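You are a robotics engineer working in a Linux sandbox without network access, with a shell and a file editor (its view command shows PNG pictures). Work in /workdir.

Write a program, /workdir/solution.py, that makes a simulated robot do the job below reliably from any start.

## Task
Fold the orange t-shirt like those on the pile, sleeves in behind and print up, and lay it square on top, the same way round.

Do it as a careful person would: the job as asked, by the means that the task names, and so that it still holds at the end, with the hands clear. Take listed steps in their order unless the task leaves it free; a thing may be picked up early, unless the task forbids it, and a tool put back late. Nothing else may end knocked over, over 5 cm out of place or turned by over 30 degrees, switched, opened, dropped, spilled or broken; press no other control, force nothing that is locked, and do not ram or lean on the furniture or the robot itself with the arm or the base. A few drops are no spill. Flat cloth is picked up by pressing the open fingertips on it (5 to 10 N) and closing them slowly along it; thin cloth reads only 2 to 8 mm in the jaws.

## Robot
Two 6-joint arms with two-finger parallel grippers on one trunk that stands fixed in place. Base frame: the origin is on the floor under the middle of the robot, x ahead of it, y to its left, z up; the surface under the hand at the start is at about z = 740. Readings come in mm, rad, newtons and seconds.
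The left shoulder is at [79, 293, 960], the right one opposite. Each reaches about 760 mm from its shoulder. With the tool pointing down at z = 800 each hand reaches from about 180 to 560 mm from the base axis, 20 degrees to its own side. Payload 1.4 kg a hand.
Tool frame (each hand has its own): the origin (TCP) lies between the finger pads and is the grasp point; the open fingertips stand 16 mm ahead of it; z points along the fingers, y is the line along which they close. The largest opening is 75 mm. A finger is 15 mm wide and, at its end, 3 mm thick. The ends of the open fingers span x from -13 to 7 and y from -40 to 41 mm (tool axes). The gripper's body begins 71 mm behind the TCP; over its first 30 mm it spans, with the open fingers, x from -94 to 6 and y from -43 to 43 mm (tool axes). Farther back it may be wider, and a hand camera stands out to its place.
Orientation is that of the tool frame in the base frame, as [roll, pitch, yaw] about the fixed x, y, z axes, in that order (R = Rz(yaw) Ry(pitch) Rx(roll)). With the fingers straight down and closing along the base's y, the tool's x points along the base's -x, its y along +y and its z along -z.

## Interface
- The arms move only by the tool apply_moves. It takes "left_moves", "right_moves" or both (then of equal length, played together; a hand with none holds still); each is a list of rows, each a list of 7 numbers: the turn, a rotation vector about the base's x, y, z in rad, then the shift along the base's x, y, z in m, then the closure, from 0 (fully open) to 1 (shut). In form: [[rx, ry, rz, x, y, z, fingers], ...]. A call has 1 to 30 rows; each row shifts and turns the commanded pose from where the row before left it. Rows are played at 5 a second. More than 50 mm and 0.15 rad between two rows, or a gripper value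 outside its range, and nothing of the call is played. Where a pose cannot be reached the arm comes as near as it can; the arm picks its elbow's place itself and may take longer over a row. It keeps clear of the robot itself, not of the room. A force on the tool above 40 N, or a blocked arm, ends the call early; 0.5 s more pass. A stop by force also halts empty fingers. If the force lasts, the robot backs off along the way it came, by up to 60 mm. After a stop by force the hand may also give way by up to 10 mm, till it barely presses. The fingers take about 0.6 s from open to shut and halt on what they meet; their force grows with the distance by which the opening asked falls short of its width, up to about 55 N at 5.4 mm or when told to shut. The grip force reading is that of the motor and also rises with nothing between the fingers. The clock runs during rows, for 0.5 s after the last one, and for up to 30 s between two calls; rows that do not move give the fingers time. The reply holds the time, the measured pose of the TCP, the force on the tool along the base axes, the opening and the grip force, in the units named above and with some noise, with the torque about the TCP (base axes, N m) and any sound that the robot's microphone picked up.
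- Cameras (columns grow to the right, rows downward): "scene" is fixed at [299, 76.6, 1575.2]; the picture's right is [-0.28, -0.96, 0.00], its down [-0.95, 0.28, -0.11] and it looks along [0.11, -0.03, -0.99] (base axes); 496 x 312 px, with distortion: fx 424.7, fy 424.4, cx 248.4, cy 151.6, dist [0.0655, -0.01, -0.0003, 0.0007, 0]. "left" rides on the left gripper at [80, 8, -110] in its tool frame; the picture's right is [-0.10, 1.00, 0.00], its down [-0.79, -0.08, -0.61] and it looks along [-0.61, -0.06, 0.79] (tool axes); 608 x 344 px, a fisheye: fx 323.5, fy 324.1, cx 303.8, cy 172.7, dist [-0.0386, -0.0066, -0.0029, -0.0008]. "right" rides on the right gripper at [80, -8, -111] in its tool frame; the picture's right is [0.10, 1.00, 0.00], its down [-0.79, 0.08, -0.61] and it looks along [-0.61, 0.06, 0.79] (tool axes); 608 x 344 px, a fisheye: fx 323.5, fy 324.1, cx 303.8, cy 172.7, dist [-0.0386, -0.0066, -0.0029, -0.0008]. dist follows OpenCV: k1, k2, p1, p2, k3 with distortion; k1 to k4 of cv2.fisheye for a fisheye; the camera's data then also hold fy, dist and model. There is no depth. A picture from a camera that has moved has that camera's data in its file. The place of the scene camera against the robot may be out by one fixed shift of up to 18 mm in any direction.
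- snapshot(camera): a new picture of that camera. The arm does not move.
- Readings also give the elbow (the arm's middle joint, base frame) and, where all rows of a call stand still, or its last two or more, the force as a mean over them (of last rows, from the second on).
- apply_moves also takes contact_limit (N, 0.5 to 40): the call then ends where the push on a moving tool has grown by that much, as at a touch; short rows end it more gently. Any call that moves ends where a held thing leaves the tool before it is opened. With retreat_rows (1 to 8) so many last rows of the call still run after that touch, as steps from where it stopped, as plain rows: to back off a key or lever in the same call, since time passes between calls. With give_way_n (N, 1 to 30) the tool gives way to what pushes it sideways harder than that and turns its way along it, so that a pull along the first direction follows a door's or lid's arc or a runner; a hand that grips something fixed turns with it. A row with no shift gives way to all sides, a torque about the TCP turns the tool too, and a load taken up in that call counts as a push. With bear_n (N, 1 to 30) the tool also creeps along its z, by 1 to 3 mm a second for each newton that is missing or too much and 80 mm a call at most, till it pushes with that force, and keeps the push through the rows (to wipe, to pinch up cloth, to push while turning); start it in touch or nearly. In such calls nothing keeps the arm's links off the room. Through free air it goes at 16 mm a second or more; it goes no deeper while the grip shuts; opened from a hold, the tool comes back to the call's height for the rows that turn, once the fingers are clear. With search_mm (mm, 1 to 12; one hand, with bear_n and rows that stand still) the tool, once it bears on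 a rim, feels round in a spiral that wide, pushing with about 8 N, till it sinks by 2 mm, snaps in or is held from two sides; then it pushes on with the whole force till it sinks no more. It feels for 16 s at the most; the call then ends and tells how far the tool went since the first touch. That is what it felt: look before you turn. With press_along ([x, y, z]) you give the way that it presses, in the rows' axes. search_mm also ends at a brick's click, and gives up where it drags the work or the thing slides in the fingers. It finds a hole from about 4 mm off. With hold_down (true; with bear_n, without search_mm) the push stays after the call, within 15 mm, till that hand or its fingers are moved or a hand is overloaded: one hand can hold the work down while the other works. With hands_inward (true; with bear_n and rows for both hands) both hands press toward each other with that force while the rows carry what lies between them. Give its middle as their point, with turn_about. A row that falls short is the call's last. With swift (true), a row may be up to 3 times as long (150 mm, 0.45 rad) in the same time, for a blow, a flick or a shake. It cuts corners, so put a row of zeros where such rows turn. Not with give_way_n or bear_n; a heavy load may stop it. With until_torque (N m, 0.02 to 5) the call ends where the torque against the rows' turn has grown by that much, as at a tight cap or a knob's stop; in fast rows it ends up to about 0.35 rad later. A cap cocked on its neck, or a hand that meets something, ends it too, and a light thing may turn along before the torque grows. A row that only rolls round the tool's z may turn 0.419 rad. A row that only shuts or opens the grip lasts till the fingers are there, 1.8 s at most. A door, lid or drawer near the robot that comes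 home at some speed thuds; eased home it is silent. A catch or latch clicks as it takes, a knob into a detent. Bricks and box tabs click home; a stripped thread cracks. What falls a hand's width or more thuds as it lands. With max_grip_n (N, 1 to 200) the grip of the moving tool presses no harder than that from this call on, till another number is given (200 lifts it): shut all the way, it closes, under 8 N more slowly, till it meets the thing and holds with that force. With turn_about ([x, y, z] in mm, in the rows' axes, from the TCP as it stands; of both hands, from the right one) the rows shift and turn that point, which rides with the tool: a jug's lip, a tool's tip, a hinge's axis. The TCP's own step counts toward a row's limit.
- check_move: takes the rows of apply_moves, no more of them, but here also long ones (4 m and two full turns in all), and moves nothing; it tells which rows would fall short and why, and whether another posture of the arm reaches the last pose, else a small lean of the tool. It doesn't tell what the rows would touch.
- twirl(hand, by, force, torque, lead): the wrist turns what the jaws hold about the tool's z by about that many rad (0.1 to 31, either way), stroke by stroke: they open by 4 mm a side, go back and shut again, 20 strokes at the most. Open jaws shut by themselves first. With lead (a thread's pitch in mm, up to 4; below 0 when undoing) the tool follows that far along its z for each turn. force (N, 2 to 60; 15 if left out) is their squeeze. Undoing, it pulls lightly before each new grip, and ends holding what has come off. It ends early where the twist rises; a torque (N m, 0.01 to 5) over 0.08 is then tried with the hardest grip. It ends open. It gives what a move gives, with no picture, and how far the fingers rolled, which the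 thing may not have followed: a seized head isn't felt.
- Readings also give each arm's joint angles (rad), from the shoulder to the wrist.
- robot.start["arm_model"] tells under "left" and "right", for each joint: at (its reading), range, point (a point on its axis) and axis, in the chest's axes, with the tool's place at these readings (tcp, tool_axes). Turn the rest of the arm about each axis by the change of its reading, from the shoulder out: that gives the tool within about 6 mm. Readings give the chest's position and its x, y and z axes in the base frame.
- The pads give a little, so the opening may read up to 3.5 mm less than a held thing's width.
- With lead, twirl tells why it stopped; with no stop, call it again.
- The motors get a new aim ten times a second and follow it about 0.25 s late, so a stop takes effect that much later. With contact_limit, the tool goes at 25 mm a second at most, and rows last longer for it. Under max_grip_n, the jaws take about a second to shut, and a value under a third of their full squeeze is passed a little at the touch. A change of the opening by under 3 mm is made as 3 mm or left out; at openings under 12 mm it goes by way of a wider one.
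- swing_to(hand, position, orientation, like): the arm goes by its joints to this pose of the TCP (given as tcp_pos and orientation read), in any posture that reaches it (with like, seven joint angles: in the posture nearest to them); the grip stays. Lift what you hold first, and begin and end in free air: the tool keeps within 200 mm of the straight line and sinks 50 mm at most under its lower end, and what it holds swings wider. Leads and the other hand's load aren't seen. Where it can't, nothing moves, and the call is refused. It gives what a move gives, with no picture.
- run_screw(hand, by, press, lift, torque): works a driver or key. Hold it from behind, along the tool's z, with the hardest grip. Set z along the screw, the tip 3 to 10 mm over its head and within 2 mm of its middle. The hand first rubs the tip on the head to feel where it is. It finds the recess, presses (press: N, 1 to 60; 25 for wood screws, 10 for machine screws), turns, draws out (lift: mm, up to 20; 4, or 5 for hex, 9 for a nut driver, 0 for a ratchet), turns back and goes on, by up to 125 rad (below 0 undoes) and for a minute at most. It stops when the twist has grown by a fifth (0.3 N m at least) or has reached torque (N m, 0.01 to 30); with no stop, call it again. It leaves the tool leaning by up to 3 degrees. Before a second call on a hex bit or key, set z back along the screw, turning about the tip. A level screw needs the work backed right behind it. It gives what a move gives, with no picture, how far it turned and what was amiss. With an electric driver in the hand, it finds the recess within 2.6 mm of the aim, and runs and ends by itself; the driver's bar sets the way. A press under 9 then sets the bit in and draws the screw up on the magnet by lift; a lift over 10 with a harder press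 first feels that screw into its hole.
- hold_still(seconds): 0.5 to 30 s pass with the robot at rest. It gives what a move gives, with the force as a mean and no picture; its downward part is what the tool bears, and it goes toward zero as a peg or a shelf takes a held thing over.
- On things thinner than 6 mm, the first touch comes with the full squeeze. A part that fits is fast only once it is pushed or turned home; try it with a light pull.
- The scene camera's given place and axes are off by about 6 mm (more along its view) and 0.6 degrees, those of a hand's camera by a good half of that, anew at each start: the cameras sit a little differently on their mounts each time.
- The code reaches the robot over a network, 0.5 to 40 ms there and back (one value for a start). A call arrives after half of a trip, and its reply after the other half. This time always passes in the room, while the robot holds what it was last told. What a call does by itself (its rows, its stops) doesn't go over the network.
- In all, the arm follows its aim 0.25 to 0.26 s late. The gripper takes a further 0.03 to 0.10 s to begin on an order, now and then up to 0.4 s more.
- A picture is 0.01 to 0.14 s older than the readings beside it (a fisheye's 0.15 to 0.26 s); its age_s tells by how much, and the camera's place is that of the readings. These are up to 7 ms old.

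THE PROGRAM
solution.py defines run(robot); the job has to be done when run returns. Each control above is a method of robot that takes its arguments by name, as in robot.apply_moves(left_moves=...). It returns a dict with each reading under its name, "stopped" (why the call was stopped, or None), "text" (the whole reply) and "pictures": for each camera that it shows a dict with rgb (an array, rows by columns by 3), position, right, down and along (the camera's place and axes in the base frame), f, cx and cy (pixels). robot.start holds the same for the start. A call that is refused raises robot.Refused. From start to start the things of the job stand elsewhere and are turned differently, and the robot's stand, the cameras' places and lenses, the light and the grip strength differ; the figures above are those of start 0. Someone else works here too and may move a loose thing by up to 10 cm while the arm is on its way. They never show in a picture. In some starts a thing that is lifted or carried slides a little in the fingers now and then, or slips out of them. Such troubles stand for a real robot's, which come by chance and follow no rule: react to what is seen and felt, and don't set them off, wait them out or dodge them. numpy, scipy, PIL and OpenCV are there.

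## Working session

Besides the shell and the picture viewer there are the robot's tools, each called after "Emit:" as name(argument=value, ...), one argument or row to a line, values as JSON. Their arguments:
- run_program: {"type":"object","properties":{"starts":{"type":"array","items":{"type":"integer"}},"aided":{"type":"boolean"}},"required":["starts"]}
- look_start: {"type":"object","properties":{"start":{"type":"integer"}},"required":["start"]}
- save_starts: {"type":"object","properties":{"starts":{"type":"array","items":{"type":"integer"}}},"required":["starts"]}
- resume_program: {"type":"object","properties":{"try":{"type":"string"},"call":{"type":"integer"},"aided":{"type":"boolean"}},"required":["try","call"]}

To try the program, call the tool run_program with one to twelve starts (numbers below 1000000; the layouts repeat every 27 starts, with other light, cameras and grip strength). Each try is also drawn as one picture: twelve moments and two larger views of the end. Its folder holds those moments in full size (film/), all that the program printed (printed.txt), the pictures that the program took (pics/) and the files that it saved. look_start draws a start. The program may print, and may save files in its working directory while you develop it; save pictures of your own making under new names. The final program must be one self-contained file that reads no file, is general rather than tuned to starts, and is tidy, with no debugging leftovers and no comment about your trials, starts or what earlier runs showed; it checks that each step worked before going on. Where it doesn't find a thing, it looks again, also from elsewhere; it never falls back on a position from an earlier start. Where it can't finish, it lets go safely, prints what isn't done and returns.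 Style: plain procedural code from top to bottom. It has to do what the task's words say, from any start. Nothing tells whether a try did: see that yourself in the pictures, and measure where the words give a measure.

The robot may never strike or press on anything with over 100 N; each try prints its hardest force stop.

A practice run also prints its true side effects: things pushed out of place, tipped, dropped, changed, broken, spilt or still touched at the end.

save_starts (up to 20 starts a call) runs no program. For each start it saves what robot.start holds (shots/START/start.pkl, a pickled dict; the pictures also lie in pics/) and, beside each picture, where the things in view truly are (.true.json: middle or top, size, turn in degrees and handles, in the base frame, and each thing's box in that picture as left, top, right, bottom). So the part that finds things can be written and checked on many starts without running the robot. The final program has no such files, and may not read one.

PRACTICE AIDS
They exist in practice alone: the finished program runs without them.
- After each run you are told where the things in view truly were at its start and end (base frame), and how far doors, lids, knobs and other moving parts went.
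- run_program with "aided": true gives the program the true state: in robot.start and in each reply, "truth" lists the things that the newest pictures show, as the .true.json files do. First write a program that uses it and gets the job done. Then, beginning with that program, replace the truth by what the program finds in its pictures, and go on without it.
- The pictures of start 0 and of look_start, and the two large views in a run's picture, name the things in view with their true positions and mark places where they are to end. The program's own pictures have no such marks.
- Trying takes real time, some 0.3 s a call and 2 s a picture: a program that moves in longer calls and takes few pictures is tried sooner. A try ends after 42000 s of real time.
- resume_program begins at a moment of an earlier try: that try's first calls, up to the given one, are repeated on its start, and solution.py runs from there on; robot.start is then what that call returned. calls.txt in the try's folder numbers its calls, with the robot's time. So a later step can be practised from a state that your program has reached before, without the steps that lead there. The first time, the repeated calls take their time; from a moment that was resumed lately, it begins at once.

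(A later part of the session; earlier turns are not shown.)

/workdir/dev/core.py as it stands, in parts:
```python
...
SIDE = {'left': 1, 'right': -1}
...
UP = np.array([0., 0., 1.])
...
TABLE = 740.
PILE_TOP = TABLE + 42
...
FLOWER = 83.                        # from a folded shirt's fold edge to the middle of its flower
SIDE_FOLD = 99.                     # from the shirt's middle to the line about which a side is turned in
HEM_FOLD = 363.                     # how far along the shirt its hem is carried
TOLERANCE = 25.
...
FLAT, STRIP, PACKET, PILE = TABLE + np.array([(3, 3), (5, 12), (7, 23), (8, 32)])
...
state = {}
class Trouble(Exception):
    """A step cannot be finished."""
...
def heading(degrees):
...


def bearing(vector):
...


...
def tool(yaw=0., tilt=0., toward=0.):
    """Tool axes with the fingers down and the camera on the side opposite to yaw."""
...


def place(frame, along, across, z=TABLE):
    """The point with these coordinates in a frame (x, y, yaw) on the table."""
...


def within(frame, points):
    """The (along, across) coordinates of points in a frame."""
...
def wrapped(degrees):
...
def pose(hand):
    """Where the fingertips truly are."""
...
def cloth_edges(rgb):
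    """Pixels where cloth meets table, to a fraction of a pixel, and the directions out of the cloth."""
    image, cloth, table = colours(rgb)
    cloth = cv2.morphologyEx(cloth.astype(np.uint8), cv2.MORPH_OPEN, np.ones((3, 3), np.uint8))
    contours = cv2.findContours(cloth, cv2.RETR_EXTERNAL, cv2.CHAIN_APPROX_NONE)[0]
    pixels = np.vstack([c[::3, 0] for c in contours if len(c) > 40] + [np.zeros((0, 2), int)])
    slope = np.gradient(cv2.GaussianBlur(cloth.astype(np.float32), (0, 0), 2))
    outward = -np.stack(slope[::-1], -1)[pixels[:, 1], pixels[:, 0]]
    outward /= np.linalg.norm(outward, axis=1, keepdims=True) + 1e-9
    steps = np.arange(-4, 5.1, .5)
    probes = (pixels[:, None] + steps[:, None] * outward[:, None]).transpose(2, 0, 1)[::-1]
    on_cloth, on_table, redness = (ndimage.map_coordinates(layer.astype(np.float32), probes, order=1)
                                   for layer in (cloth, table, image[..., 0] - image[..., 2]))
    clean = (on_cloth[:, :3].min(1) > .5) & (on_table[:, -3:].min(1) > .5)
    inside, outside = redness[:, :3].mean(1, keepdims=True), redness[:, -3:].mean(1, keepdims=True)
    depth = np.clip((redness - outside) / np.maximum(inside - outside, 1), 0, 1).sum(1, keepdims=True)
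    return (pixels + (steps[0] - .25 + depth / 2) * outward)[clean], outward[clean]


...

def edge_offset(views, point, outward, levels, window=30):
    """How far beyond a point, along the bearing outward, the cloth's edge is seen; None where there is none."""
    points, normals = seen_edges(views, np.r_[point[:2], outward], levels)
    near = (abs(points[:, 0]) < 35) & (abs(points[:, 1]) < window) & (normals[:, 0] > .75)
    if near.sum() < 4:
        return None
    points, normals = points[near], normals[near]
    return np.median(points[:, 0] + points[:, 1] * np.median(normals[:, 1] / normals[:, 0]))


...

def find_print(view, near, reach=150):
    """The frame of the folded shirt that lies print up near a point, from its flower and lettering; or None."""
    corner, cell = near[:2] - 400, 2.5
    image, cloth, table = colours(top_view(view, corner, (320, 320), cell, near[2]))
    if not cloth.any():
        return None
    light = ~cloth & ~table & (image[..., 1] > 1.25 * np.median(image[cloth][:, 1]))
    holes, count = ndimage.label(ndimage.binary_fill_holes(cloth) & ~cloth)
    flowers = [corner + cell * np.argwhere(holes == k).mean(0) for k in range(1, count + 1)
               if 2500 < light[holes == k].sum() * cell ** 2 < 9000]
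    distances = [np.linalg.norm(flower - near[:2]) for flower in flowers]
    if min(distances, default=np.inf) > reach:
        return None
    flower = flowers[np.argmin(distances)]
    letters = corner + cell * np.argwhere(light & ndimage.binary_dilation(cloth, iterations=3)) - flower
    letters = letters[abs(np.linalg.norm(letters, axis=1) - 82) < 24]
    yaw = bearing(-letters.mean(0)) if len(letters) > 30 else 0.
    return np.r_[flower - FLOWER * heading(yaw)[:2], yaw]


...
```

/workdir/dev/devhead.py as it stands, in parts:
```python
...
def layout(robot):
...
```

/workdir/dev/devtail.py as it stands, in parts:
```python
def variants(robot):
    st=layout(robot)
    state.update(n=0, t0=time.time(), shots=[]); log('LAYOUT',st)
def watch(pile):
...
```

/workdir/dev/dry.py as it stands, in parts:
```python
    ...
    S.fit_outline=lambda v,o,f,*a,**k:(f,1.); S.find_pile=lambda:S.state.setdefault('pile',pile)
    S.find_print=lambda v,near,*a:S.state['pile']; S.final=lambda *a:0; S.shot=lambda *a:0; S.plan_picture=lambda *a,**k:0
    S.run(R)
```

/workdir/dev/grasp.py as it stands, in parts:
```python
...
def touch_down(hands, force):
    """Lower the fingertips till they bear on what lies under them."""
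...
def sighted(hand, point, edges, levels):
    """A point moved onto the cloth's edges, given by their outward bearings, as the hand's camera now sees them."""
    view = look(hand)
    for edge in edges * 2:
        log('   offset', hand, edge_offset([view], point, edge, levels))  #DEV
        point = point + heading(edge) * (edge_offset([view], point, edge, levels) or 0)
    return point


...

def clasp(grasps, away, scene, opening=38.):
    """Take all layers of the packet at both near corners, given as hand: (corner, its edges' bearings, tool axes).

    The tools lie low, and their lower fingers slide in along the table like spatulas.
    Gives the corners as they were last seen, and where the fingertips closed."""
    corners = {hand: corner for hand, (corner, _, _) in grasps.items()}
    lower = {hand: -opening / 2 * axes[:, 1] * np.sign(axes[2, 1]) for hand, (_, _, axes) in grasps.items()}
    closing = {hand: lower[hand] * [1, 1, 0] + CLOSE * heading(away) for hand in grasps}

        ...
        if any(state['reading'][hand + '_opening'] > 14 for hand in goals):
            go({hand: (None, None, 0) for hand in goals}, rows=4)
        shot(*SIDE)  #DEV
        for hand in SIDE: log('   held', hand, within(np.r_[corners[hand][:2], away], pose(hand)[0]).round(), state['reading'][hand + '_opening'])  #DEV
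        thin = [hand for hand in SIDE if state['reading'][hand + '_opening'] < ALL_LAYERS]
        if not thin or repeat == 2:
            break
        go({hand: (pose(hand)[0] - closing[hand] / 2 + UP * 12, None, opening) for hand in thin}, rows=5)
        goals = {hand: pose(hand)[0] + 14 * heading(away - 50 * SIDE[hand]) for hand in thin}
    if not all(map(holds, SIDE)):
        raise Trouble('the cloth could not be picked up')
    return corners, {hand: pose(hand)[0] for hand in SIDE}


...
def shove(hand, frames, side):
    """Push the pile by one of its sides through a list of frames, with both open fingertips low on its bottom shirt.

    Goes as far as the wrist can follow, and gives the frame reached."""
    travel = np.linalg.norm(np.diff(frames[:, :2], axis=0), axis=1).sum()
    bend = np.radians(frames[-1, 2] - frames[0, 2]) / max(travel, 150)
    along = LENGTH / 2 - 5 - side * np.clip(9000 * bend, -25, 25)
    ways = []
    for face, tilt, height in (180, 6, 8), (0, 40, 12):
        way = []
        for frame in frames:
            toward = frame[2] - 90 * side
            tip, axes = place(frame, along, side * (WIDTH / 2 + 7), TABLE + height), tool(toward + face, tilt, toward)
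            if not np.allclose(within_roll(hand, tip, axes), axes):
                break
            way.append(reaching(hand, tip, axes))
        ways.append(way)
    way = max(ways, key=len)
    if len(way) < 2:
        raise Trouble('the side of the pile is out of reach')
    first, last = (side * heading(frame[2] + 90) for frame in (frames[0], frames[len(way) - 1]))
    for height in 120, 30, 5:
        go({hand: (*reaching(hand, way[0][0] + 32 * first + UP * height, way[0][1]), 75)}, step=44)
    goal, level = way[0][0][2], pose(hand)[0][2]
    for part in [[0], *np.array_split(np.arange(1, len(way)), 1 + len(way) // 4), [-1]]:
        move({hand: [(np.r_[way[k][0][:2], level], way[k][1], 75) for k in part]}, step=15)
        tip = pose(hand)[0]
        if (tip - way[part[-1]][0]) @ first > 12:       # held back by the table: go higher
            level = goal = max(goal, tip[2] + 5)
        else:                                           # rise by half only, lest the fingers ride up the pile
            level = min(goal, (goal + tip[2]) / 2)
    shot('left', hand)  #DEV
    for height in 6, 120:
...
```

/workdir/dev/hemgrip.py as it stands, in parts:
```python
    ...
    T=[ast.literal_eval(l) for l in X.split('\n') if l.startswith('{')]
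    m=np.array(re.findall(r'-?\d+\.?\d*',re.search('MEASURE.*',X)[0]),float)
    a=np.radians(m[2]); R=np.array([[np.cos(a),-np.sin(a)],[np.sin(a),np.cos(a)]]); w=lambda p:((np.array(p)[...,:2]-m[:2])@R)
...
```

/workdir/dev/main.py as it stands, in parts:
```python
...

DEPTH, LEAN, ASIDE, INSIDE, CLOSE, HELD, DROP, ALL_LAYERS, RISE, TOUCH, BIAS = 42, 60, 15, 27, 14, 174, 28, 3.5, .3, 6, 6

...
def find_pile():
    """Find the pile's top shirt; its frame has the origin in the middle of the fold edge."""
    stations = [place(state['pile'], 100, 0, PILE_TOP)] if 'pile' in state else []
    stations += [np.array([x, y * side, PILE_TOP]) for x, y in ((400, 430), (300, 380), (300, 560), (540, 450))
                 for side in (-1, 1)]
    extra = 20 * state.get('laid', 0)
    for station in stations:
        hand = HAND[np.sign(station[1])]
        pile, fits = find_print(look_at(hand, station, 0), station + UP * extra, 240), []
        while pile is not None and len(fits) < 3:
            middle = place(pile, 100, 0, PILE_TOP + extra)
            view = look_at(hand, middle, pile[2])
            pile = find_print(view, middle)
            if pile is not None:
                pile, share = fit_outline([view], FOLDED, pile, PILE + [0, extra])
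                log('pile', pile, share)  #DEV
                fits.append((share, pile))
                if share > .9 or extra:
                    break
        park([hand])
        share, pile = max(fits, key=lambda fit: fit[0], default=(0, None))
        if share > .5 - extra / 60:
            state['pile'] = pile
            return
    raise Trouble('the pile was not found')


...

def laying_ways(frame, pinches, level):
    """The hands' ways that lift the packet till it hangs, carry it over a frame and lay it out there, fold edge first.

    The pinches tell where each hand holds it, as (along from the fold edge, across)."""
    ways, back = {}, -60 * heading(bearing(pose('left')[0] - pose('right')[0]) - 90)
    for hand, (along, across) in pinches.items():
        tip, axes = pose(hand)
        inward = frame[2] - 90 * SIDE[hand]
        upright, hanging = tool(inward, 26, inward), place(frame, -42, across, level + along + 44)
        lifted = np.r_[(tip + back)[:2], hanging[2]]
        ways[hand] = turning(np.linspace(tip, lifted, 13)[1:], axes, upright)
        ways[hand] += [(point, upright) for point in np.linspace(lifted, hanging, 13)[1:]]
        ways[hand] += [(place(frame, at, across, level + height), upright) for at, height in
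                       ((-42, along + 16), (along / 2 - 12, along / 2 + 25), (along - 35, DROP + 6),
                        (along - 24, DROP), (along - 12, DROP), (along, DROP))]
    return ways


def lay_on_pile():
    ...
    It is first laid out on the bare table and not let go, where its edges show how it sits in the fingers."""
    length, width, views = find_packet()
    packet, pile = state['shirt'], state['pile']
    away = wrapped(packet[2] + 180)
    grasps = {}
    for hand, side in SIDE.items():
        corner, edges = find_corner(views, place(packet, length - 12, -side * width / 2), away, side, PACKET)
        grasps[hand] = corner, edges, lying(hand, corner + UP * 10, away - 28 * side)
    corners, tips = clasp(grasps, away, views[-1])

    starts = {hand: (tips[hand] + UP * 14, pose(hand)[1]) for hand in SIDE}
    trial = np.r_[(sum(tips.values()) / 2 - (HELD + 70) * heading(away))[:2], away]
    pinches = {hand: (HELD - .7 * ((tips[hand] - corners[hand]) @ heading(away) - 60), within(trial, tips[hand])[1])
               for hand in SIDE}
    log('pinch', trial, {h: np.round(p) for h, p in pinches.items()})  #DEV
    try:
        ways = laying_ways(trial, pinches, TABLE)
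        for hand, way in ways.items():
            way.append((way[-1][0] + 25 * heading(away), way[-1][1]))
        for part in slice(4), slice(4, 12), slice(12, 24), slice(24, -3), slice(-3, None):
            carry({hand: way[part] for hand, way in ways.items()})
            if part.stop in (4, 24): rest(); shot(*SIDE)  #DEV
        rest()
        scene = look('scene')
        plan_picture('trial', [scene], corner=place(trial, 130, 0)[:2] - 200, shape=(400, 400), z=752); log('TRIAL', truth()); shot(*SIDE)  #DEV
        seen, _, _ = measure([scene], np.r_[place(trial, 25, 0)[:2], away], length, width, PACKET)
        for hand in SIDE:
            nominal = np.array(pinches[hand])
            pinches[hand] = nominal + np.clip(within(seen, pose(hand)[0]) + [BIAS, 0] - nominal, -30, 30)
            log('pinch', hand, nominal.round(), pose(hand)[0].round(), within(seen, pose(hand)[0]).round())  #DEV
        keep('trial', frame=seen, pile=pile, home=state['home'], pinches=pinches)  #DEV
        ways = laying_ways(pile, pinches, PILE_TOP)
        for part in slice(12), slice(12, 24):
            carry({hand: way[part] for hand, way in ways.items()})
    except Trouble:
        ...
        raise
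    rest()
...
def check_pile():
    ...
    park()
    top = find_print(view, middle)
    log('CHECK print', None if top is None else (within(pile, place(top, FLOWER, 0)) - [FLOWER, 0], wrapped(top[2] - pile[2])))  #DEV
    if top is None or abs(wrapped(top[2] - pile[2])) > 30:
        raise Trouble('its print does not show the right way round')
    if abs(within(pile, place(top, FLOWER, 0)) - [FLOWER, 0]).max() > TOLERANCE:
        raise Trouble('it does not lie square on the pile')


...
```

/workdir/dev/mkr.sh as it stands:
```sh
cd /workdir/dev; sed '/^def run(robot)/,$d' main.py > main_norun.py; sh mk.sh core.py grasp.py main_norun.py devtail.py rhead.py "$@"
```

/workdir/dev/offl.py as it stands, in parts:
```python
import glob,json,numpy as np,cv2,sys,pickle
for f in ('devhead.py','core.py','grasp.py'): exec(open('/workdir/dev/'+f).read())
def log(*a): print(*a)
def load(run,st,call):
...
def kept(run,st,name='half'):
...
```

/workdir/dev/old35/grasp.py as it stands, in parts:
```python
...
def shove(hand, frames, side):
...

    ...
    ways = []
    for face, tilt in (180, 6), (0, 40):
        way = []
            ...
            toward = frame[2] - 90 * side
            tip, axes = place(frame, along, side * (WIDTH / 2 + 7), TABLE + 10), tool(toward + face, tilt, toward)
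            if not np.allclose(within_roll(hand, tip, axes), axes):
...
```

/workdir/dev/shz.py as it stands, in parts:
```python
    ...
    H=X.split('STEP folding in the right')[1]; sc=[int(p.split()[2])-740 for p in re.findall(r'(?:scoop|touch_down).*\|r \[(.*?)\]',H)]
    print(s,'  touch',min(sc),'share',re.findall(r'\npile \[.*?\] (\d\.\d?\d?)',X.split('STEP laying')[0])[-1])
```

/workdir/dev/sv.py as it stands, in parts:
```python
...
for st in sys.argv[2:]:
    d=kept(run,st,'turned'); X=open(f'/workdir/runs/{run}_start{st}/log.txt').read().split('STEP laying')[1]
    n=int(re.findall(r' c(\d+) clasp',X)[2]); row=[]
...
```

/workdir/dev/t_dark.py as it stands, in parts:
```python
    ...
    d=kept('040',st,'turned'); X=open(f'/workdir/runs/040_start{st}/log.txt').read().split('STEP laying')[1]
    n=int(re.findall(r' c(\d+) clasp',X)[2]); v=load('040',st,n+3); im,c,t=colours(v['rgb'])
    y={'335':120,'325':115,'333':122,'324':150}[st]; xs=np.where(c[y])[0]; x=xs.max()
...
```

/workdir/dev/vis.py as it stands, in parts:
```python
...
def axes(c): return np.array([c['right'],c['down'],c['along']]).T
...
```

View /workdir/runs/040_start324/film.png

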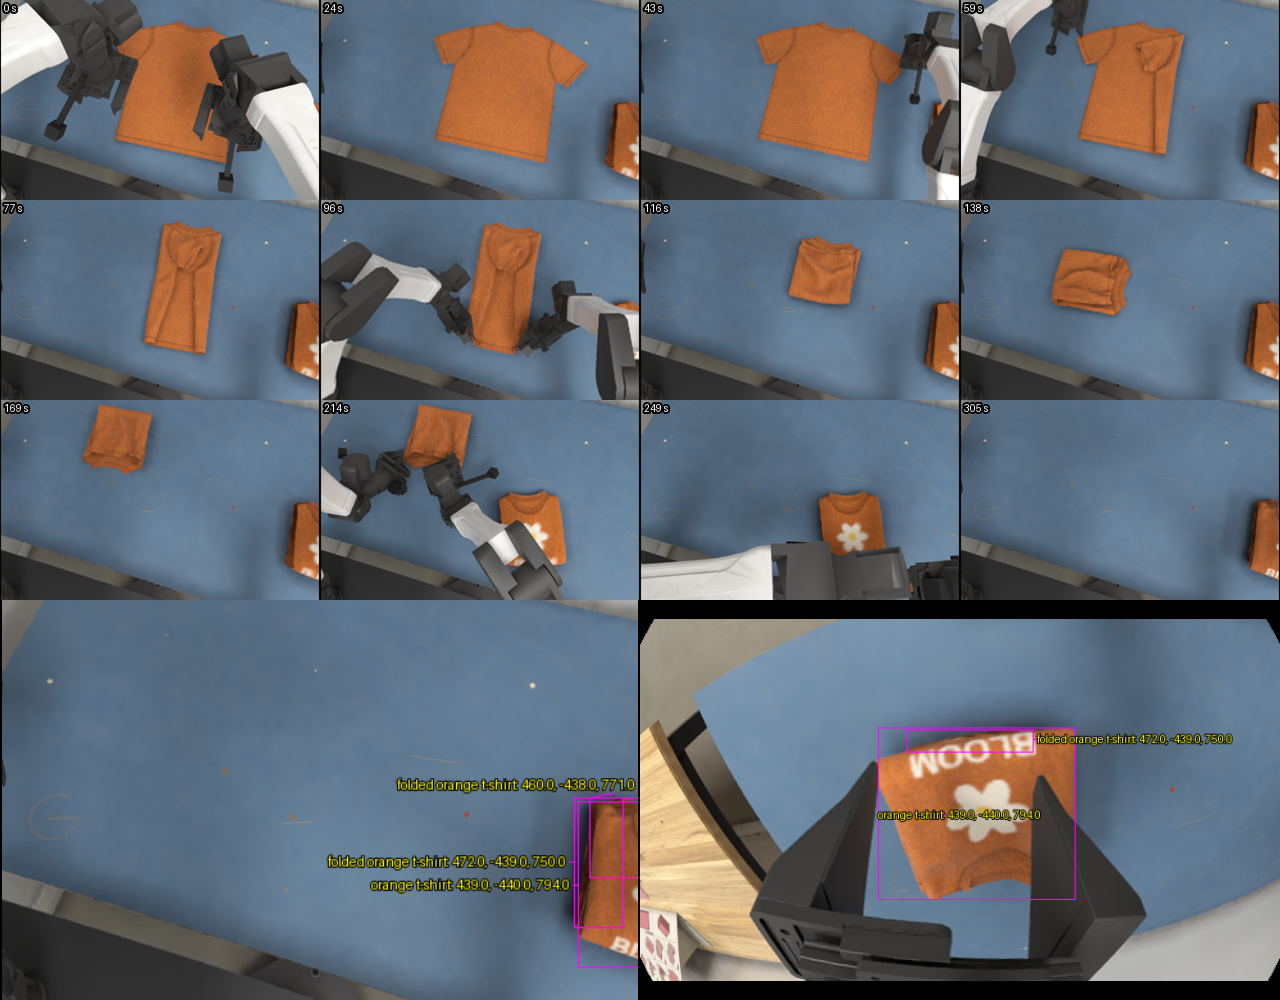

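```bash
cd /workdir/dev; mkdir -p old40; cp core.py grasp.py main.py devtail.py old40/
python3 - <<'EOF'
def sub(s,a,b):
    assert s.count(a)==1,(s.count(a),a); return s.replace(a,b)
c=open('core.py').read()
c=sub(c,'''    steps = np.arange(-4, 5.1, .5)
''','''    steps = np.arange(-4, 9.1, .5)
''')
c=sub(c,'''    clean = (on_cloth[:, :3].min(1) > .5) & (on_table[:, -3:].min(1) > .5)
    inside, outside''','''    beside, past_shadow = on_table[:, 16:19].min(1) > .5, on_table[:, -3:].min(1) > .5
    clean = (on_cloth[:, :3].min(1) > .5) & (on_cloth[:, 16:19].max(1) < .5) & (beside | past_shadow)
    redness = redness[:, :19]
    inside, outside''')
c=sub(c,'''    return np.median(points[:, 0] + points[:, 1] * np.median(normals[:, 1] / normals[:, 0]))
''','''    offset = np.median(points[:, 0] + points[:, 1] * np.median(normals[:, 1] / normals[:, 0]))
    return offset if abs(offset) < 35 else None
''')
c=sub(c,'HEM_FOLD = 363. ','HEM_FOLD = 354. ')
c=sub(c,'''def find_print(view, near, reach=150):
    """The frame of the folded shirt that lies print up near a point, from its flower and lettering; or None."""''',
'''def find_print(view, near, reach=150, yaw=None):
    """The frame of the folded shirt that lies print up near a point, or None. Its lettering tells an unknown yaw."""''')
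c=sub(c,'''    letters = corner + cell * np.argwhere(light & ndimage.binary_dilation(cloth, iterations=3)) - flower
    letters = letters[abs(np.linalg.norm(letters, axis=1) - 82) < 24]
    yaw = bearing(-letters.mean(0)) if len(letters) > 30 else 0.
''','''    if yaw is None:
        letters = corner + cell * np.argwhere(light & ndimage.binary_dilation(cloth, iterations=3)) - flower
        letters = letters[abs(np.linalg.norm(letters, axis=1) - 82) < 24]
        yaw = bearing(-letters.mean(0)) if len(letters) > 30 else 0.
''')
open('core.py','w').write(c)

g=open('grasp.py').read()
g=sub(g,"def clasp(grasps, away, scene, opening=38.):","def clasp(grasps, away, scene, opening):")
g=sub(g,"heading(away - 50 * SIDE[hand])","heading(away - 15 * SIDE[hand])")
g=sub(g,'''    for face, tilt, height in (180, 6, 8), (0, 40, 12):''','''    for face, tilt in (180, 6), (0, 40):''')
g=sub(g,"TABLE + height), tool(toward + face","TABLE + 10), tool(toward + face")
g=sub(g,'''    goal, level = way[0][0][2], pose(hand)[0][2]
''','''    touch_down([hand], 3)
    goal = level = pose(hand)[0][2] + 5
''')
open('grasp.py','w').write(g)

m=open('main.py').read()
m=sub(m,"RISE, TOUCH, BIAS = 42, 60, 15, 27, 14, 174, 28, 3.5, .3, 6, 6","RISE, TOUCH, BIAS, JAWS = 54, 60, 15, 27, 14, 176, 28, 3.5, .3, 6, 14, 38")
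m=sub(m,"clasp(grasps, away, views[-1])","clasp(grasps, away, views[-1], JAWS)")
m=sub(m,'''    extra = 20 * state.get('laid', 0)
''','''    extra, yaw = (20, state['pile'][2]) if state.get('laid') else (0, None)
''')
m=sub(m,"station + UP * extra, 240), []","station + UP * extra, 240, yaw), []")
m=sub(m,"            pile = find_print(view, middle)\n","            pile = find_print(view, middle, yaw=yaw)\n")
m=sub(m,"def laying_ways(frame, pinches, level):","def laying_ways(frame, pinches, level, lead):")
m=sub(m,"place(frame, -42, across, level + along + 44)","place(frame, lead, across, level + along + 44)")
m=sub(m,"((-42, along + 16),","((lead, along + 16),")
m=sub(m,"laying_ways(trial, pinches, TABLE)","laying_ways(trial, pinches, TABLE, -42)")
m=sub(m,"laying_ways(pile, pinches, PILE_TOP)","laying_ways(pile, pinches, PILE_TOP, 3)")
m=sub(m,'''            nominal = np.array(pinches[hand])
            pinches[hand] = nominal + np.clip(within(seen, pose(hand)[0]) + [BIAS, 0] - nominal, -30, 30)
''','''            (tip, axes), nominal = pose(hand), np.array(pinches[hand])
            wrap = BIAS + 20 * axes[:, 2] @ heading(away)       # cloth taken up by the bend round the fingertips
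            pinches[hand] = nominal + np.clip(within(seen, tip) + [wrap, 0] - nominal, -30, 30)
            log('wrap', round(wrap))  #DEV
''')
m=sub(m,"(HELD + 70)","(HELD + 78)")
m=sub(m,'''    top = find_print(view, middle)
    log('CHECK print', None if top is None else (within(pile, place(top, FLOWER, 0)) - [FLOWER, 0], wrapped(top[2] - pile[2])))  #DEV
    if top is None or abs(wrapped(top[2] - pile[2])) > 30:
        raise Trouble('its print does not show the right way round')
    if abs(within(pile, place(top, FLOWER, 0)) - [FLOWER, 0]).max() > TOLERANCE:
''','''    top = find_print(view, middle, yaw=pile[2])
    log('CHECK print', None if top is None else within(pile, top))  #DEV
    if top is None:
        raise Trouble('its print does not show')
    if abs(within(pile, top)).max() > TOLERANCE:
''')
open('main.py','w').write(m)
d=open('devtail.py').read()
d=sub(d,'''    st=layout(robot)
    state.update(n=0, t0=time.time(), shots=[]); log('LAYOUT',st)''','''    global JAWS
    st=layout(robot); JAWS={0:38,4:50,9:38,1:50,7:50,13:50,3:38,6:38,11:38,8:50,10:50,12:38}[st]
    state.update(n=0, t0=time.time(), shots=[]); log('LAYOUT',st,JAWS)''')
open('devtail.py','w').write(d)
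s=open('dry.py').read()
s=s.replace("S.find_print=lambda v,near,*a:","S.find_print=lambda v,near,*a,**k:"); open('dry.py','w').write(s)
EOF
cat > t_sight.py <<'EOF'
from offl import *
import re
old={}
exec('\n'.join(open('/workdir/dev/'+f).read() for f in ('devhead.py','old40/core.py')),old)
for run,sts in ('039',[297,298,300,301,303,304,305,306,307,308,309,310]),('040',[324,325,327,328,330,331,332,333,334,335,336,337]):
  for st in sts:
    d=kept(run,st,'turned'); X=open(f'/workdir/runs/{run}_start{st}/log.txt').read().split('STEP laying')[1]
    n=int(re.findall(r' c(\d+) clasp',X)[2]); s=f'{st}'
    m=np.array(re.findall(r'-?\d+\.?\d*',re.search('MEASURE.*',X)[0]),float); away=m[2]+180
    views=[load(run,st,n-7),load(run,st,n-3)] if 0 else None
    for k,h in (2,'left'),(3,'right'):
        v=load(run,st,n+k); side=SIDE[h]; p=place(m[:3],m[3]-10,-side*m[4]/2); p0=p.copy(); s+=f'  {h} {len(v["edge"])}/{len(old["cloth_edges"](v["rgb"])[0])}'
        for e in [away+180*side,away+90*side]*2:
            o=edge_offset([v],p,e,PACKET); s+='   -' if o is None else f' {o:3.0f}'; p=p+heading(e)*(o or 0)
    print(s)
EOF
python3 t_sight.py; sh mk.sh core.py grasp.py main.py devtail.py rhead.py; python3 dry.py 0 4 6 11; grep -n '??\|TROUBLE\|=====' /workdir/tmp/dry/log.txt | head
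```

```text
297  left 144/130  12   9  -5   1  right 141/139  12  -5   2  -1
298  left 142/137  -1  -3   1  -0  right 147/143  -1 -18   8  -2
300  left 137/123  10   3  -1   0  right 148/144   - -24   3  -0
301  left 143/138  14   7  -3   0  right 144/140   1 -15   6  -2
303  left 140/128  -2  -2   1  -0  right 141/138   5 -10   5  -0
304  left 136/118   5  -0   0  -0  right 146/142  11  -7   4  -2
305  left 143/123   3  -2   1  -0  right 147/143  -1 -15   6  -2
306  left 140/135   6  15  -7   1  right 135/129   6 -18   8  -2
307  left 138/134   9  14  -7   1  right 137/135   7 -14   5  -0
308  left 130/126   4   8  -3   0  right 139/136  -3 -19  11  -3
309  left 132/126   5   5  -2   0  right 146/145   6 -10   4  -2
310  left 138/136   6   8  -4   0  right 138/137   8 -13   5  -1
324  left 137/135   5   3  -1   0  right 149/147   3  -1   0  -0
325  left 131/131  -4  -3   2  -0  right 114/88   5   -   0   -
327  left 146/131   6  -0   0  -0  right 145/141  -4 -15   7  -1
328  left 135/121  10   4  -2   1  right 145/140   - -23  -4   0
330  left 138/112  -2  -1   0  -0  right 148/147   5 -11   5  -1
331  left 137/131  15   5  -2   1  right 148/148   2 -10   5  -1
332  left 133/128   2  -4   2  -0  right 145/140   6  -9   5  -1
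333  left 134/125  -2   1  -0   0  right 139/129   1 -17   7  -1
334  left 138/135   1  10  -5  -0  right 139/135   8 -10   4  -0
335  left 131/125   4   3  -2   0  right 133/121  14  -6  31   -
336  left 142/130   8   3  -2   0  right 147/144   3  -5   2  -1
337  left 136/121   5   4  -2   1  right 136/133   5 -17   8  -2
The shirt lies folded on the pile.
The shirt lies folded on the pile.
The shirt lies folded on the pile.
The shirt lies folded on the pile.
1:===== 0
380:===== 4
774:===== 6
1195:===== 11
```

```bash
cd /workdir/dev; python3 - <<'EOF'
def sub(s,a,b):
    assert s.count(a)==1,(s.count(a),a); return s.replace(a,b)
c=open('core.py').read()
c=sub(c,"levels, window=30):","levels, window=30, gate=35):")
c=sub(c,"return offset if abs(offset) < 35 else None","return offset if abs(offset) < gate else None")
open('core.py','w').write(c)
g=open('grasp.py').read()
g=sub(g,'''    for edge in edges * 2:
        log('   offset', hand, edge_offset([view], point, edge, levels))  #DEV
        point = point + heading(edge) * (edge_offset([view], point, edge, levels) or 0)
''','''    for gate in 35, 15:
        for edge in edges:
            log('   offset', hand, edge_offset([view], point, edge, levels, gate=gate))  #DEV
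            point = point + heading(edge) * (edge_offset([view], point, edge, levels, gate=gate) or 0)
''')
open('grasp.py','w').write(g)
EOF
grep -h 'offset' /workdir/runs/0{38,39,40}_start*/log.txt | awk '$3!="None"{v=($3<0?-$3:$3); if(v>22)print int($3)}' | tr '\n' ' '; sh mk.sh core.py grasp.py main.py devtail.py rhead.py; python3 dry.py 3
```

```text
25 22 49 49 The shirt lies folded on the pile.
```

Emit:
run_program(
  starts=[351,352,354,355,357,358,359,360,361,362,363,364],
  aided=true,
)

```text
start 351: the program ran to its end; ended at 307 s after 250 calls; force stops 0; side effects: none; picture: runs/041_start351/film.png
truly, at the start (base frame, mm): orange t-shirt middle [529.0, -1.0, 742.0], its own corners (two of the hem, then the upper outer ends) [[313.0, -188.0, 742.0], [284.0, 144.0, 742.0], [621.0, 260.0, 743.0], [666.0, -243.0, 743.0]], the middle of its top edge [731.0, 17.0, 742.0], 100% lying open; folded orange t-shirt middle [452.0, -438.0, 771.0], turned -90.0 degrees; folded orange t-shirt middle [462.0, -435.0, 750.0], turned -93.0 degrees
truly, at the end (base frame, mm): orange t-shirt middle [439.0, -437.0, 793.0], its own corners (two of the hem, then the upper outer ends) [[527.0, -403.0, 788.0], [520.0, -502.0, 787.0], [474.0, -413.0, 787.0], [468.0, -473.0, 791.0]], the middle of its top edge [550.0, -430.0, 783.0], 28% lying open; folded orange t-shirt middle [443.0, -435.0, 771.0], turned -92.0 degrees; folded orange t-shirt middle [453.0, -438.0, 750.0], turned -92.0 degrees
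The shirt lies folded on the pile.

start 352: the program ran to its end; ended at 306 s after 241 calls; force stops 0; side effects: none; picture: runs/041_start352/film.png
truly, at the start (base frame, mm): orange t-shirt middle [456.0, -15.0, 742.0], its own corners (two of the hem, then the upper outer ends) [[227.0, -185.0, 742.0], [222.0, 148.0, 742.0], [567.0, 239.0, 743.0], [575.0, -265.0, 743.0]], the middle of its top edge [659.0, -12.0, 742.0], 100% lying open; folded orange t-shirt middle [452.0, -388.0, 771.0], turned -83.0 degrees; folded orange t-shirt middle [464.0, -379.0, 750.0], turned -86.0 degrees
truly, at the end (base frame, mm): orange t-shirt middle [424.0, -399.0, 801.0], its own corners (two of the hem, then the upper outer ends) [[443.0, -373.0, 789.0], [490.0, -426.0, 784.0], [455.0, -392.0, 797.0], [432.0, -420.0, 822.0]], the middle of its top edge [528.0, -383.0, 783.0], 24% lying open; folded orange t-shirt middle [448.0, -390.0, 771.0], turned -84.0 degrees; folded orange t-shirt middle [460.0, -386.0, 750.0], turned -85.0 degrees
The shirt lies folded on the pile.

start 354: the program ran to its end; ended at 312 s after 252 calls; force stops 0; side effects: none; picture: runs/041_start354/film.png
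truly, at the start (base frame, mm): orange t-shirt middle [475.0, -42.0, 742.0], its own corners (two of the hem, then the upper outer ends) [[223.0, -175.0, 742.0], [268.0, 155.0, 742.0], [623.0, 193.0, 743.0], [554.0, -307.0, 743.0]], the middle of its top edge [676.0, -69.0, 742.0], 100% lying open; folded orange t-shirt middle [448.0, -455.0, 771.0], turned -102.0 degrees; folded orange t-shirt middle [458.0, -456.0, 750.0], turned -105.0 degrees
truly, at the end (base frame, mm): orange t-shirt middle [422.0, -459.0, 794.0], its own corners (two of the hem, then the upper outer ends) [[518.0, -399.0, 787.0], [508.0, -541.0, 789.0], [461.0, -429.0, 787.0], [422.0, -488.0, 790.0]], the middle of its top edge [534.0, -467.0, 783.0], 28% lying open; folded orange t-shirt middle [433.0, -453.0, 771.0], turned -102.0 degrees; folded orange t-shirt middle [442.0, -460.0, 750.0], turned -104.0 degrees
The shirt lies folded on the pile.

start 355: the program ran to its end; ended at 344 s after 281 calls; force stops 0; side effects: none; picture: runs/041_start355/film.png
truly, at the start (base frame, mm): orange t-shirt middle [440.0, 63.0, 742.0], its own corners (two of the hem, then the upper outer ends) [[203.0, -96.0, 742.0], [214.0, 237.0, 742.0], [563.0, 312.0, 743.0], [547.0, -193.0, 743.0]], the middle of its top edge [643.0, 57.0, 742.0], 100% lying open; folded orange t-shirt middle [333.0, -307.0, 771.0], turned -114.0 degrees; folded orange t-shirt middle [342.0, -303.0, 750.0], turned -117.0 degrees
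truly, at the end (base frame, mm): orange t-shirt middle [323.0, -289.0, 794.0], its own corners (two of the hem, then the upper outer ends) [[436.0, -292.0, 788.0], [335.0, -191.0, 743.0], [331.0, -369.0, 783.0], [327.0, -326.0, 788.0]], the middle of its top edge [427.0, -374.0, 783.0], 30% lying open; folded orange t-shirt middle [331.0, -311.0, 771.0], turned -115.0 degrees; folded orange t-shirt middle [337.0, -311.0, 750.0], turned -115.0 degrees
The shirt lies folded on the pile.

start 357: the program ran to its end; ended at 364 s after 299 calls; force stops 0; side effects: none; picture: runs/041_start357/film.png
truly, at the start (base frame, mm): orange t-shirt middle [473.0, 43.0, 742.0], its own corners (two of the hem, then the upper outer ends) [[268.0, -156.0, 742.0], [220.0, 174.0, 742.0], [550.0, 310.0, 743.0], [624.0, -190.0, 743.0]], the middle of its top edge [674.0, 73.0, 742.0], 100% lying open; folded orange t-shirt middle [395.0, -462.0, 771.0], turned -58.0 degrees; folded orange t-shirt middle [401.0, -457.0, 750.0], turned -61.0 degrees
truly, at the end (base frame, mm): orange t-shirt middle [385.0, -470.0, 796.0], its own corners (two of the hem, then the upper outer ends) [[421.0, -370.0, 789.0], [471.0, -482.0, 788.0], [387.0, -438.0, 787.0], [414.0, -490.0, 796.0]], the middle of its top edge [486.0, -423.0, 783.0], 27% lying open; folded orange t-shirt middle [390.0, -467.0, 771.0], turned -57.0 degrees; folded orange t-shirt middle [397.0, -465.0, 750.0], turned -60.0 degrees
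The shirt lies folded on the pile.

start 358: the program ran to its end; ended at 314 s after 248 calls; force stops 0; side effects: none; picture: runs/041_start358/film.png
truly, at the start (base frame, mm): orange t-shirt middle [524.0, 19.0, 742.0], its own corners (two of the hem, then the upper outer ends) [[275.0, -120.0, 742.0], [313.0, 211.0, 742.0], [667.0, 257.0, 743.0], [610.0, -244.0, 743.0]], the middle of its top edge [726.0, -4.0, 742.0], 100% lying open; folded orange t-shirt middle [420.0, -399.0, 771.0], turned -101.0 degrees; folded orange t-shirt middle [430.0, -401.0, 750.0], turned -103.0 degrees
truly, at the end (base frame, mm): orange t-shirt middle [395.0, -402.0, 796.0], its own corners (two of the hem, then the upper outer ends) [[483.0, -359.0, 787.0], [462.0, -476.0, 787.0], [439.0, -392.0, 787.0], [392.0, -434.0, 794.0]], the middle of its top edge [496.0, -416.0, 785.0], 27% lying open; folded orange t-shirt middle [402.0, -401.0, 771.0], turned -102.0 degrees; folded orange t-shirt middle [411.0, -409.0, 750.0], turned -103.0 degrees
The shirt lies folded on the pile.

start 359: the program ran to its end; ended at 332 s after 267 calls; force stops 1, the hardest at 40 N; side effects: none; picture: runs/041_start359/film.png
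truly, at the start (base frame, mm): orange t-shirt middle [449.0, 44.0, 742.0], its own corners (two of the hem, then the upper outer ends) [[194.0, -84.0, 742.0], [246.0, 245.0, 742.0], [602.0, 275.0, 743.0], [523.0, -223.0, 743.0]], the middle of its top edge [649.0, 12.0, 742.0], 100% lying open; folded orange t-shirt middle [354.0, -437.0, 771.0], turned -69.0 degrees; folded orange t-shirt middle [362.0, -428.0, 750.0], turned -72.0 degrees
truly, at the end (base frame, mm): orange t-shirt middle [334.0, -439.0, 794.0], its own corners (two of the hem, then the upper outer ends) [[399.0, -340.0, 788.0], [437.0, -494.0, 790.0], [360.0, -394.0, 787.0], [362.0, -461.0, 790.0]], the middle of its top edge [436.0, -398.0, 786.0], 28% lying open; folded orange t-shirt middle [343.0, -440.0, 771.0], turned -73.0 degrees; folded orange t-shirt middle [351.0, -437.0, 750.0], turned -73.0 degrees
The shirt lies folded on the pile.

start 360: the program ran to its end; ended at 312 s after 254 calls; force stops 0; side effects: none; picture: runs/041_start360/film.png
truly, at the start (base frame, mm): orange t-shirt middle [486.0, 3.0, 742.0], its own corners (two of the hem, then the upper outer ends) [[311.0, -223.0, 742.0], [217.0, 97.0, 742.0], [524.0, 277.0, 743.0], [668.0, -207.0, 743.0]], the middle of its top edge [680.0, 60.0, 742.0], 100% lying open; folded orange t-shirt middle [433.0, -415.0, 771.0], turned -73.0 degrees; folded orange t-shirt middle [442.0, -404.0, 750.0], turned -76.0 degrees
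truly, at the end (base frame, mm): orange t-shirt middle [397.0, -425.0, 795.0], its own corners (two of the hem, then the upper outer ends) [[467.0, -311.0, 793.0], [495.0, -461.0, 794.0], [417.0, -445.0, 787.0], [404.0, -439.0, 786.0]], the middle of its top edge [495.0, -398.0, 791.0], 29% lying open; folded orange t-shirt middle [413.0, -428.0, 771.0], turned -75.0 degrees; folded orange t-shirt middle [422.0, -422.0, 750.0], turned -75.0 degrees
The shirt lies folded on the pile.

start 361: the program ran to its end; ended at 305 s after 252 calls; force stops 0; side effects: none; picture: runs/041_start361/film.png
truly, at the start (base frame, mm): orange t-shirt middle [513.0, 11.0, 742.0], its own corners (two of the hem, then the upper outer ends) [[337.0, -214.0, 742.0], [244.0, 106.0, 742.0], [553.0, 285.0, 743.0], [693.0, -200.0, 743.0]], the middle of its top edge [708.0, 67.0, 742.0], 100% lying open; folded orange t-shirt middle [450.0, -448.0, 771.0], turned -98.0 degrees; folded orange t-shirt middle [460.0, -452.0, 750.0], turned -101.0 degrees
truly, at the end (base frame, mm): orange t-shirt middle [432.0, -454.0, 795.0], its own corners (two of the hem, then the upper outer ends) [[533.0, -393.0, 789.0], [511.0, -532.0, 787.0], [461.0, -447.0, 786.0], [447.0, -487.0, 791.0]], the middle of its top edge [538.0, -465.0, 791.0], 26% lying open; folded orange t-shirt middle [438.0, -444.0, 771.0], turned -99.0 degrees; folded orange t-shirt middle [446.0, -454.0, 750.0], turned -100.0 degrees
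The shirt lies folded on the pile.

start 362: the program ran to its end; ended at 301 s after 239 calls; force stops 0; side effects: none; picture: runs/041_start362/film.png
truly, at the start (base frame, mm): orange t-shirt middle [453.0, 130.0, 742.0], its own corners (two of the hem, then the upper outer ends) [[197.0, 4.0, 742.0], [252.0, 333.0, 742.0], [608.0, 360.0, 743.0], [524.0, -138.0, 743.0]], the middle of its top edge [653.0, 96.0, 742.0], 100% lying open; folded orange t-shirt middle [461.0, -357.0, 771.0], turned -104.0 degrees; folded orange t-shirt middle [470.0, -357.0, 750.0], turned -107.0 degrees
truly, at the end (base frame, mm): orange t-shirt middle [427.0, -356.0, 798.0], its own corners (two of the hem, then the upper outer ends) [[516.0, -348.0, 784.0], [448.0, -254.0, 790.0], [456.0, -370.0, 782.0], [435.0, -401.0, 794.0]], the middle of its top edge [544.0, -390.0, 783.0], 28% lying open; folded orange t-shirt middle [451.0, -355.0, 771.0], turned -105.0 degrees; folded orange t-shirt middle [460.0, -360.0, 750.0], turned -107.0 degrees
The shirt lies folded on the pile.

start 363: the program ran to its end; ended at 316 s after 260 calls; force stops 0; side effects: none; picture: runs/041_start363/film.png
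truly, at the start (base frame, mm): orange t-shirt middle [496.0, 42.0, 742.0], its own corners (two of the hem, then the upper outer ends) [[235.0, -74.0, 742.0], [303.0, 252.0, 742.0], [660.0, 266.0, 743.0], [557.0, -229.0, 743.0]], the middle of its top edge [695.0, 1.0, 742.0], 100% lying open; folded orange t-shirt middle [501.0, -375.0, 771.0], turned -96.0 degrees
truly, at the end (base frame, mm): orange t-shirt middle [471.0, -367.0, 800.0], its own corners (two of the hem, then the upper outer ends) [[560.0, -343.0, 791.0], [486.0, -410.0, 783.0], [525.0, -354.0, 791.0], [469.0, -422.0, 787.0]], the middle of its top edge [581.0, -406.0, 783.0], 25% lying open; folded orange t-shirt middle [495.0, -376.0, 771.0], turned -96.0 degrees; folded orange t-shirt middle [504.0, -384.0, 750.0], turned -98.0 degrees
The shirt lies folded on the pile.

start 364: the program ran to its end; ended at 305 s after 243 calls; force stops 1, the hardest at 40 N; side effects: none; picture: runs/041_start364/film.png
truly, at the start (base frame, mm): orange t-shirt middle [438.0, -129.0, 742.0], its own corners (two of the hem, then the upper outer ends) [[251.0, -344.0, 742.0], [175.0, -19.0, 742.0], [492.0, 143.0, 743.0], [607.0, -348.0, 743.0]], the middle of its top edge [635.0, -82.0, 742.0], 100% lying open; folded orange t-shirt middle [382.0, -509.0, 771.0], turned -82.0 degrees; folded orange t-shirt middle [394.0, -499.0, 750.0], turned -85.0 degrees
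truly, at the end (base frame, mm): orange t-shirt middle [350.0, -519.0, 796.0], its own corners (two of the hem, then the upper outer ends) [[438.0, -437.0, 789.0], [440.0, -574.0, 793.0], [361.0, -494.0, 786.0], [354.0, -543.0, 800.0]], the middle of its top edge [444.0, -502.0, 787.0], 27% lying open; folded orange t-shirt middle [365.0, -516.0, 771.0], turned -85.0 degrees; folded orange t-shirt middle [376.0, -513.0, 750.0], turned -85.0 degrees
The shirt lies folded on the pile.
```

```bash
cd /workdir/dev; S="351 352 354 355 357 358 359 360 361 362 363 364"; python3 layq.py 041 $S; python3 hemgrip.py 041; python3 shz.py 041; grep -h '!!.*stop\|TROUBLE' /workdir/runs/041_*/log.txt; python3 sheet.py 041 225 'turned:0,0,400,400;trial;laid;final' $S
```

```text
351 0 38 yaw 20 top [5, -1] [5, -1] [4. 1.] -0.9 hang low [-10, 93] z835 | fold 19,20 far 217,222 neck [227, 7] hem [203, 199] sides [-94, -89, 94, 96] top 815
      trial [240. 197.] [[6, 98], [8, -90], [158, 101], [177, -94]] neck [144, 2] pinch ['156.  73.', '163. -68.']
352 1 50 yaw 16 top [0, 5] [0, 5] [-1.  7.] -1.1 hang low [126, 15] z806 | fold 3,24 far 196,197 neck [193, 1] hem [111, 151] sides [-88, -60, 81, 98] top 835
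      trial [246. 195.] [[3, -90], [18, 94], [151, 96], [154, -80]] neck [146, 10] pinch ['153.  64.', '150. -45.']
354 3 38 yaw 31 top [0, 2] [0, 2] [-1.  3.] -0.1 hang low [-32, -88] z825 | fold -4,14 far 190,209 neck [214, 7] hem [185, 204] sides [-108, -90, 80, 95] top 828
      trial [226. 178.] [[-4, 98], [-2, -91], [164, -86], [181, 78]] neck [137, 2] pinch ['157.  63.', '147. -51.']
355 4 50 yaw -23 top [9, 0] [9, 0] [8. 2.] -1.2 hang low [51, 141] z745 | fold 1,13 far 223,232 neck [236, -17] hem [211, 72] sides [-89, -34, 74, 126] top 823
      trial [238. 189.] [[3, 90], [33, -92], [171, 76], [176, -103]] neck [155, -25] pinch ['159.  54.', '171. -65.']
357 6 38 yaw -29 top [3, 2] [3, 2] [4. 2.] 0.2 hang low [-2, -91] z823 | fold 13,26 far 207,234 neck [222, -11] hem [198, 178] sides [-86, -75, 76, 101] top 827
      trial [230. 180.] [[-6, 90], [2, -88], [160, 90], [166, -86]] neck [137, -5] pinch ['153.  55.', '145. -69.']
358 7 50 yaw 20 top [4, -1] [4, -1] [4. 1.] -0.7 hang low [-11, -99] z839 | fold 18,28 far 207,208 neck [214, 2] hem [189, 192] sides [-101, -93, 90, 90] top 823
      trial [233. 188.] [[6, 95], [8, -95], [156, 93], [169, -92]] neck [136, -4] pinch ['147.  71.', '146. -61.']
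359 8 50 yaw -29 top [3, 1] [3, 1] [3. 3.] -0.7 hang low [-11, 97] z838 | fold 11,13 far 203,209 neck [219, 14] hem [202, 191] sides [-92, -88, 99, 102] top 818
      trial [235. 186.] [[3, 93], [8, -94], [161, 91], [166, -97]] neck [129, -2] pinch ['146.  71.', '141. -56.']
360 9 38 yaw -6 top [8, -4] [8, -4] [ 7. -2.] -1.1 hang low [-6, -96] z824 | fold 15,17 far 210,216 neck [211, 8] hem [204, 191] sides [-88, -74, 98, 105] top 823
      trial [217. 199.] [[7, -95], [7, 94], [167, -101], [185, 89]] neck [158, -1] pinch ['155.  67.', '148. -66.']
361 10 50 yaw 27 top [1, 0] [2, 0] [1. 3.] -1.7 hang low [-18, 85] z832 | fold 12,13 far 209,211 neck [218, -7] hem [203, 200] sides [-99, -93, 78, 85] top 824
      trial [220. 184.] [[1, 84], [6, -94], [161, 91], [171, -105]] neck [153, -6] pinch ['158.  60.', '165. -74.']
362 11 38 yaw 39 top [5, 5] [5, 5] [4. 7.] -1.0 hang low [97, 105] z781 | fold 21,45 far 197,228 neck [218, -8] hem [180, 92] sides [-102, -86, 84, 96] top 827
      trial [223. 193.] [[4, 88], [51, -100], [148, 92], [189, -90]] neck [150, -14] pinch ['146.  58.', '173. -66.']
363 12 38 yaw 40 top [7, 0] [7, 0] [7. 1.] -0.6 hang low [90, -54] z794 | fold 11,15 far 206,215 neck [208, -22] hem [182, 116] sides [-94, -55, 55, 89] top 830
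      trial [220. 171.] [[-1, 84], [33, -74], [144, 81], [158, -90]] neck [143, -31] pinch ['140.  63.', '143. -50.']
364 13 50 yaw -13 top [12, -3] [12, -3] [12.  1.] -2.0 hang low [-12, 90] z815 | fold 12,26 far 206,213 neck [207, 0] hem [208, 190] sides [-101, -82, 83, 87] top 827
      trial [226. 182.] [[7, 93], [14, -96], [172, -100], [174, 76]] neck [144, -7] pinch ['153.  58.', '149. -49.']
041_start357 r past hem   2 past corner  54 seen 66. 25. hem lat  -9 op [6.1] neck 231->205 hem 174->174/164 top 827
041_start362 r past hem   4 past corner  58 seen 68. 24. hem lat   9 op [4.8] neck 226->183 hem 163->150/71 top 827
041_start359 r past hem   6 past corner  58 seen 65. 27. hem lat  27 op [7.4] neck 230->207 hem 171->191/177 top 818
041_start355 r past hem  12 past corner  61 seen 64. 27. hem lat  18 op [3.5] neck 233->233 hem 173->202/58 top 823
041_start359 l past hem  13 past corner  54 seen  68. -25. hem lat -23 op [8.0] neck 230->207 hem 181->177/191 top 818
041_start363 r past hem  15 past corner  61 seen 71. 23. hem lat  13 op [3.1, 4.2] neck 222->194 hem 168->170/102 top 830
041_start358 r past hem  15 past corner  58 seen 71. 25. hem lat   2 op [8.2] neck 226->191 hem 173->163/172 top 823
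041_start363 l past hem  15 past corner  58 seen  71. -32. hem lat   0 op [8.6, 8.6] neck 222->194 hem 168->102/170 top 830
041_start351 r past hem  16 past corner  62 seen 73. 21. hem lat -15 op [7.9] neck 231->207 hem 173->183/178 top 815
041_start358 l past hem  16 past corner  60 seen  66. -28. hem lat -13 op [7.5] neck 226->191 hem 174->172/163 top 823
041_start361 r past hem  17 past corner  52 seen 66. 21. hem lat  -4 op [3.8] neck 215->205 hem 173->190/188 top 824
041_start362 l past hem  17 past corner  64 seen  71. -28. hem lat  -3 op [6.7] neck 226->183 hem 172->71/150 top 827
041_start364 r past hem  18 past corner  58 seen 66. 28. hem lat  21 op [6.3] neck 213->189 hem 169->194/167 top 827
041_start352 l past hem  18 past corner  65 seen  72. -30. hem lat   6 op [4.0] neck 239->179 hem 184->141/95 top 835
041_start352 r past hem  25 past corner  73 seen 69. 27. hem lat  20 op [3.8] neck 239->179 hem 182->95/141 top 835
041_start360 l past hem  26 past corner  56 seen  71. -28. hem lat  14 op [6.7] neck 207->195 hem 166->176/188 top 823
041_start364 l past hem  28 past corner  54 seen  69. -30. hem lat  -3 op [7.8] neck 213->189 hem 174->167/194 top 827
041_start355 l past hem  28 past corner  66 seen  72. -27. hem lat  -8 op [6.3] neck 233->233 hem 184->58/202 top 823
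041_start354 r past hem  28 past corner  66 seen 72. 20. hem lat   1 op [2.6, 7.4] neck 229->210 hem 183->187/193 top 828
041_start360 r past hem  30 past corner  49 seen 70. 25. hem lat  -5 op [4.5] neck 207->195 hem 177->188/176 top 823
041_start351 l past hem  30 past corner  70 seen  70. -32. hem lat -37 op [8.7] neck 231->207 hem 181->178/183 top 815
041_start357 l past hem  30 past corner  80 seen  72. -32. hem lat  12 op [7.4] neck 231->205 hem 175->164/174 top 827
041_start361 l past hem  33 past corner  61 seen  72. -30. hem lat  -2 op [8.4] neck 215->205 hem 172->188/190 top 824
041_start354 l past hem  35 past corner  76 seen  73. -31. hem lat   8 op [6.8, 6.8] neck 229->210 hem 180->193/187 top 828
041_start351  |   |    touch -1 share 0.90
041_start352  |   |    touch 5 share 0.94
041_start354  |   |    touch -4 share 0.92
041_start355  |   |   |    touch 0 share 0.85
041_start357  |   |   |   |    touch -2 share 0.80
041_start358  |   |    touch 1 share 0.92
041_start359  |   |   |    touch -1 share 0.93
041_start360  |   |    touch -4 share 0.95
041_start361  |   |    touch -4 share 0.94
041_start362  |   |    touch -1 share 0.90
041_start363  |   |    touch 4 share 0.86
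041_start364  |   |    touch 6 share 0.96
   !! stopped in row 3 (left hand): the force on the tool passed its limit at 40 N (the readings are from after the stop); the commanded pose is now the measured one
   !! stopped in row 3 (left hand): the force on the tool passed its limit at 40 N (the readings are from after the stop); the commanded pose is now the measured one
```

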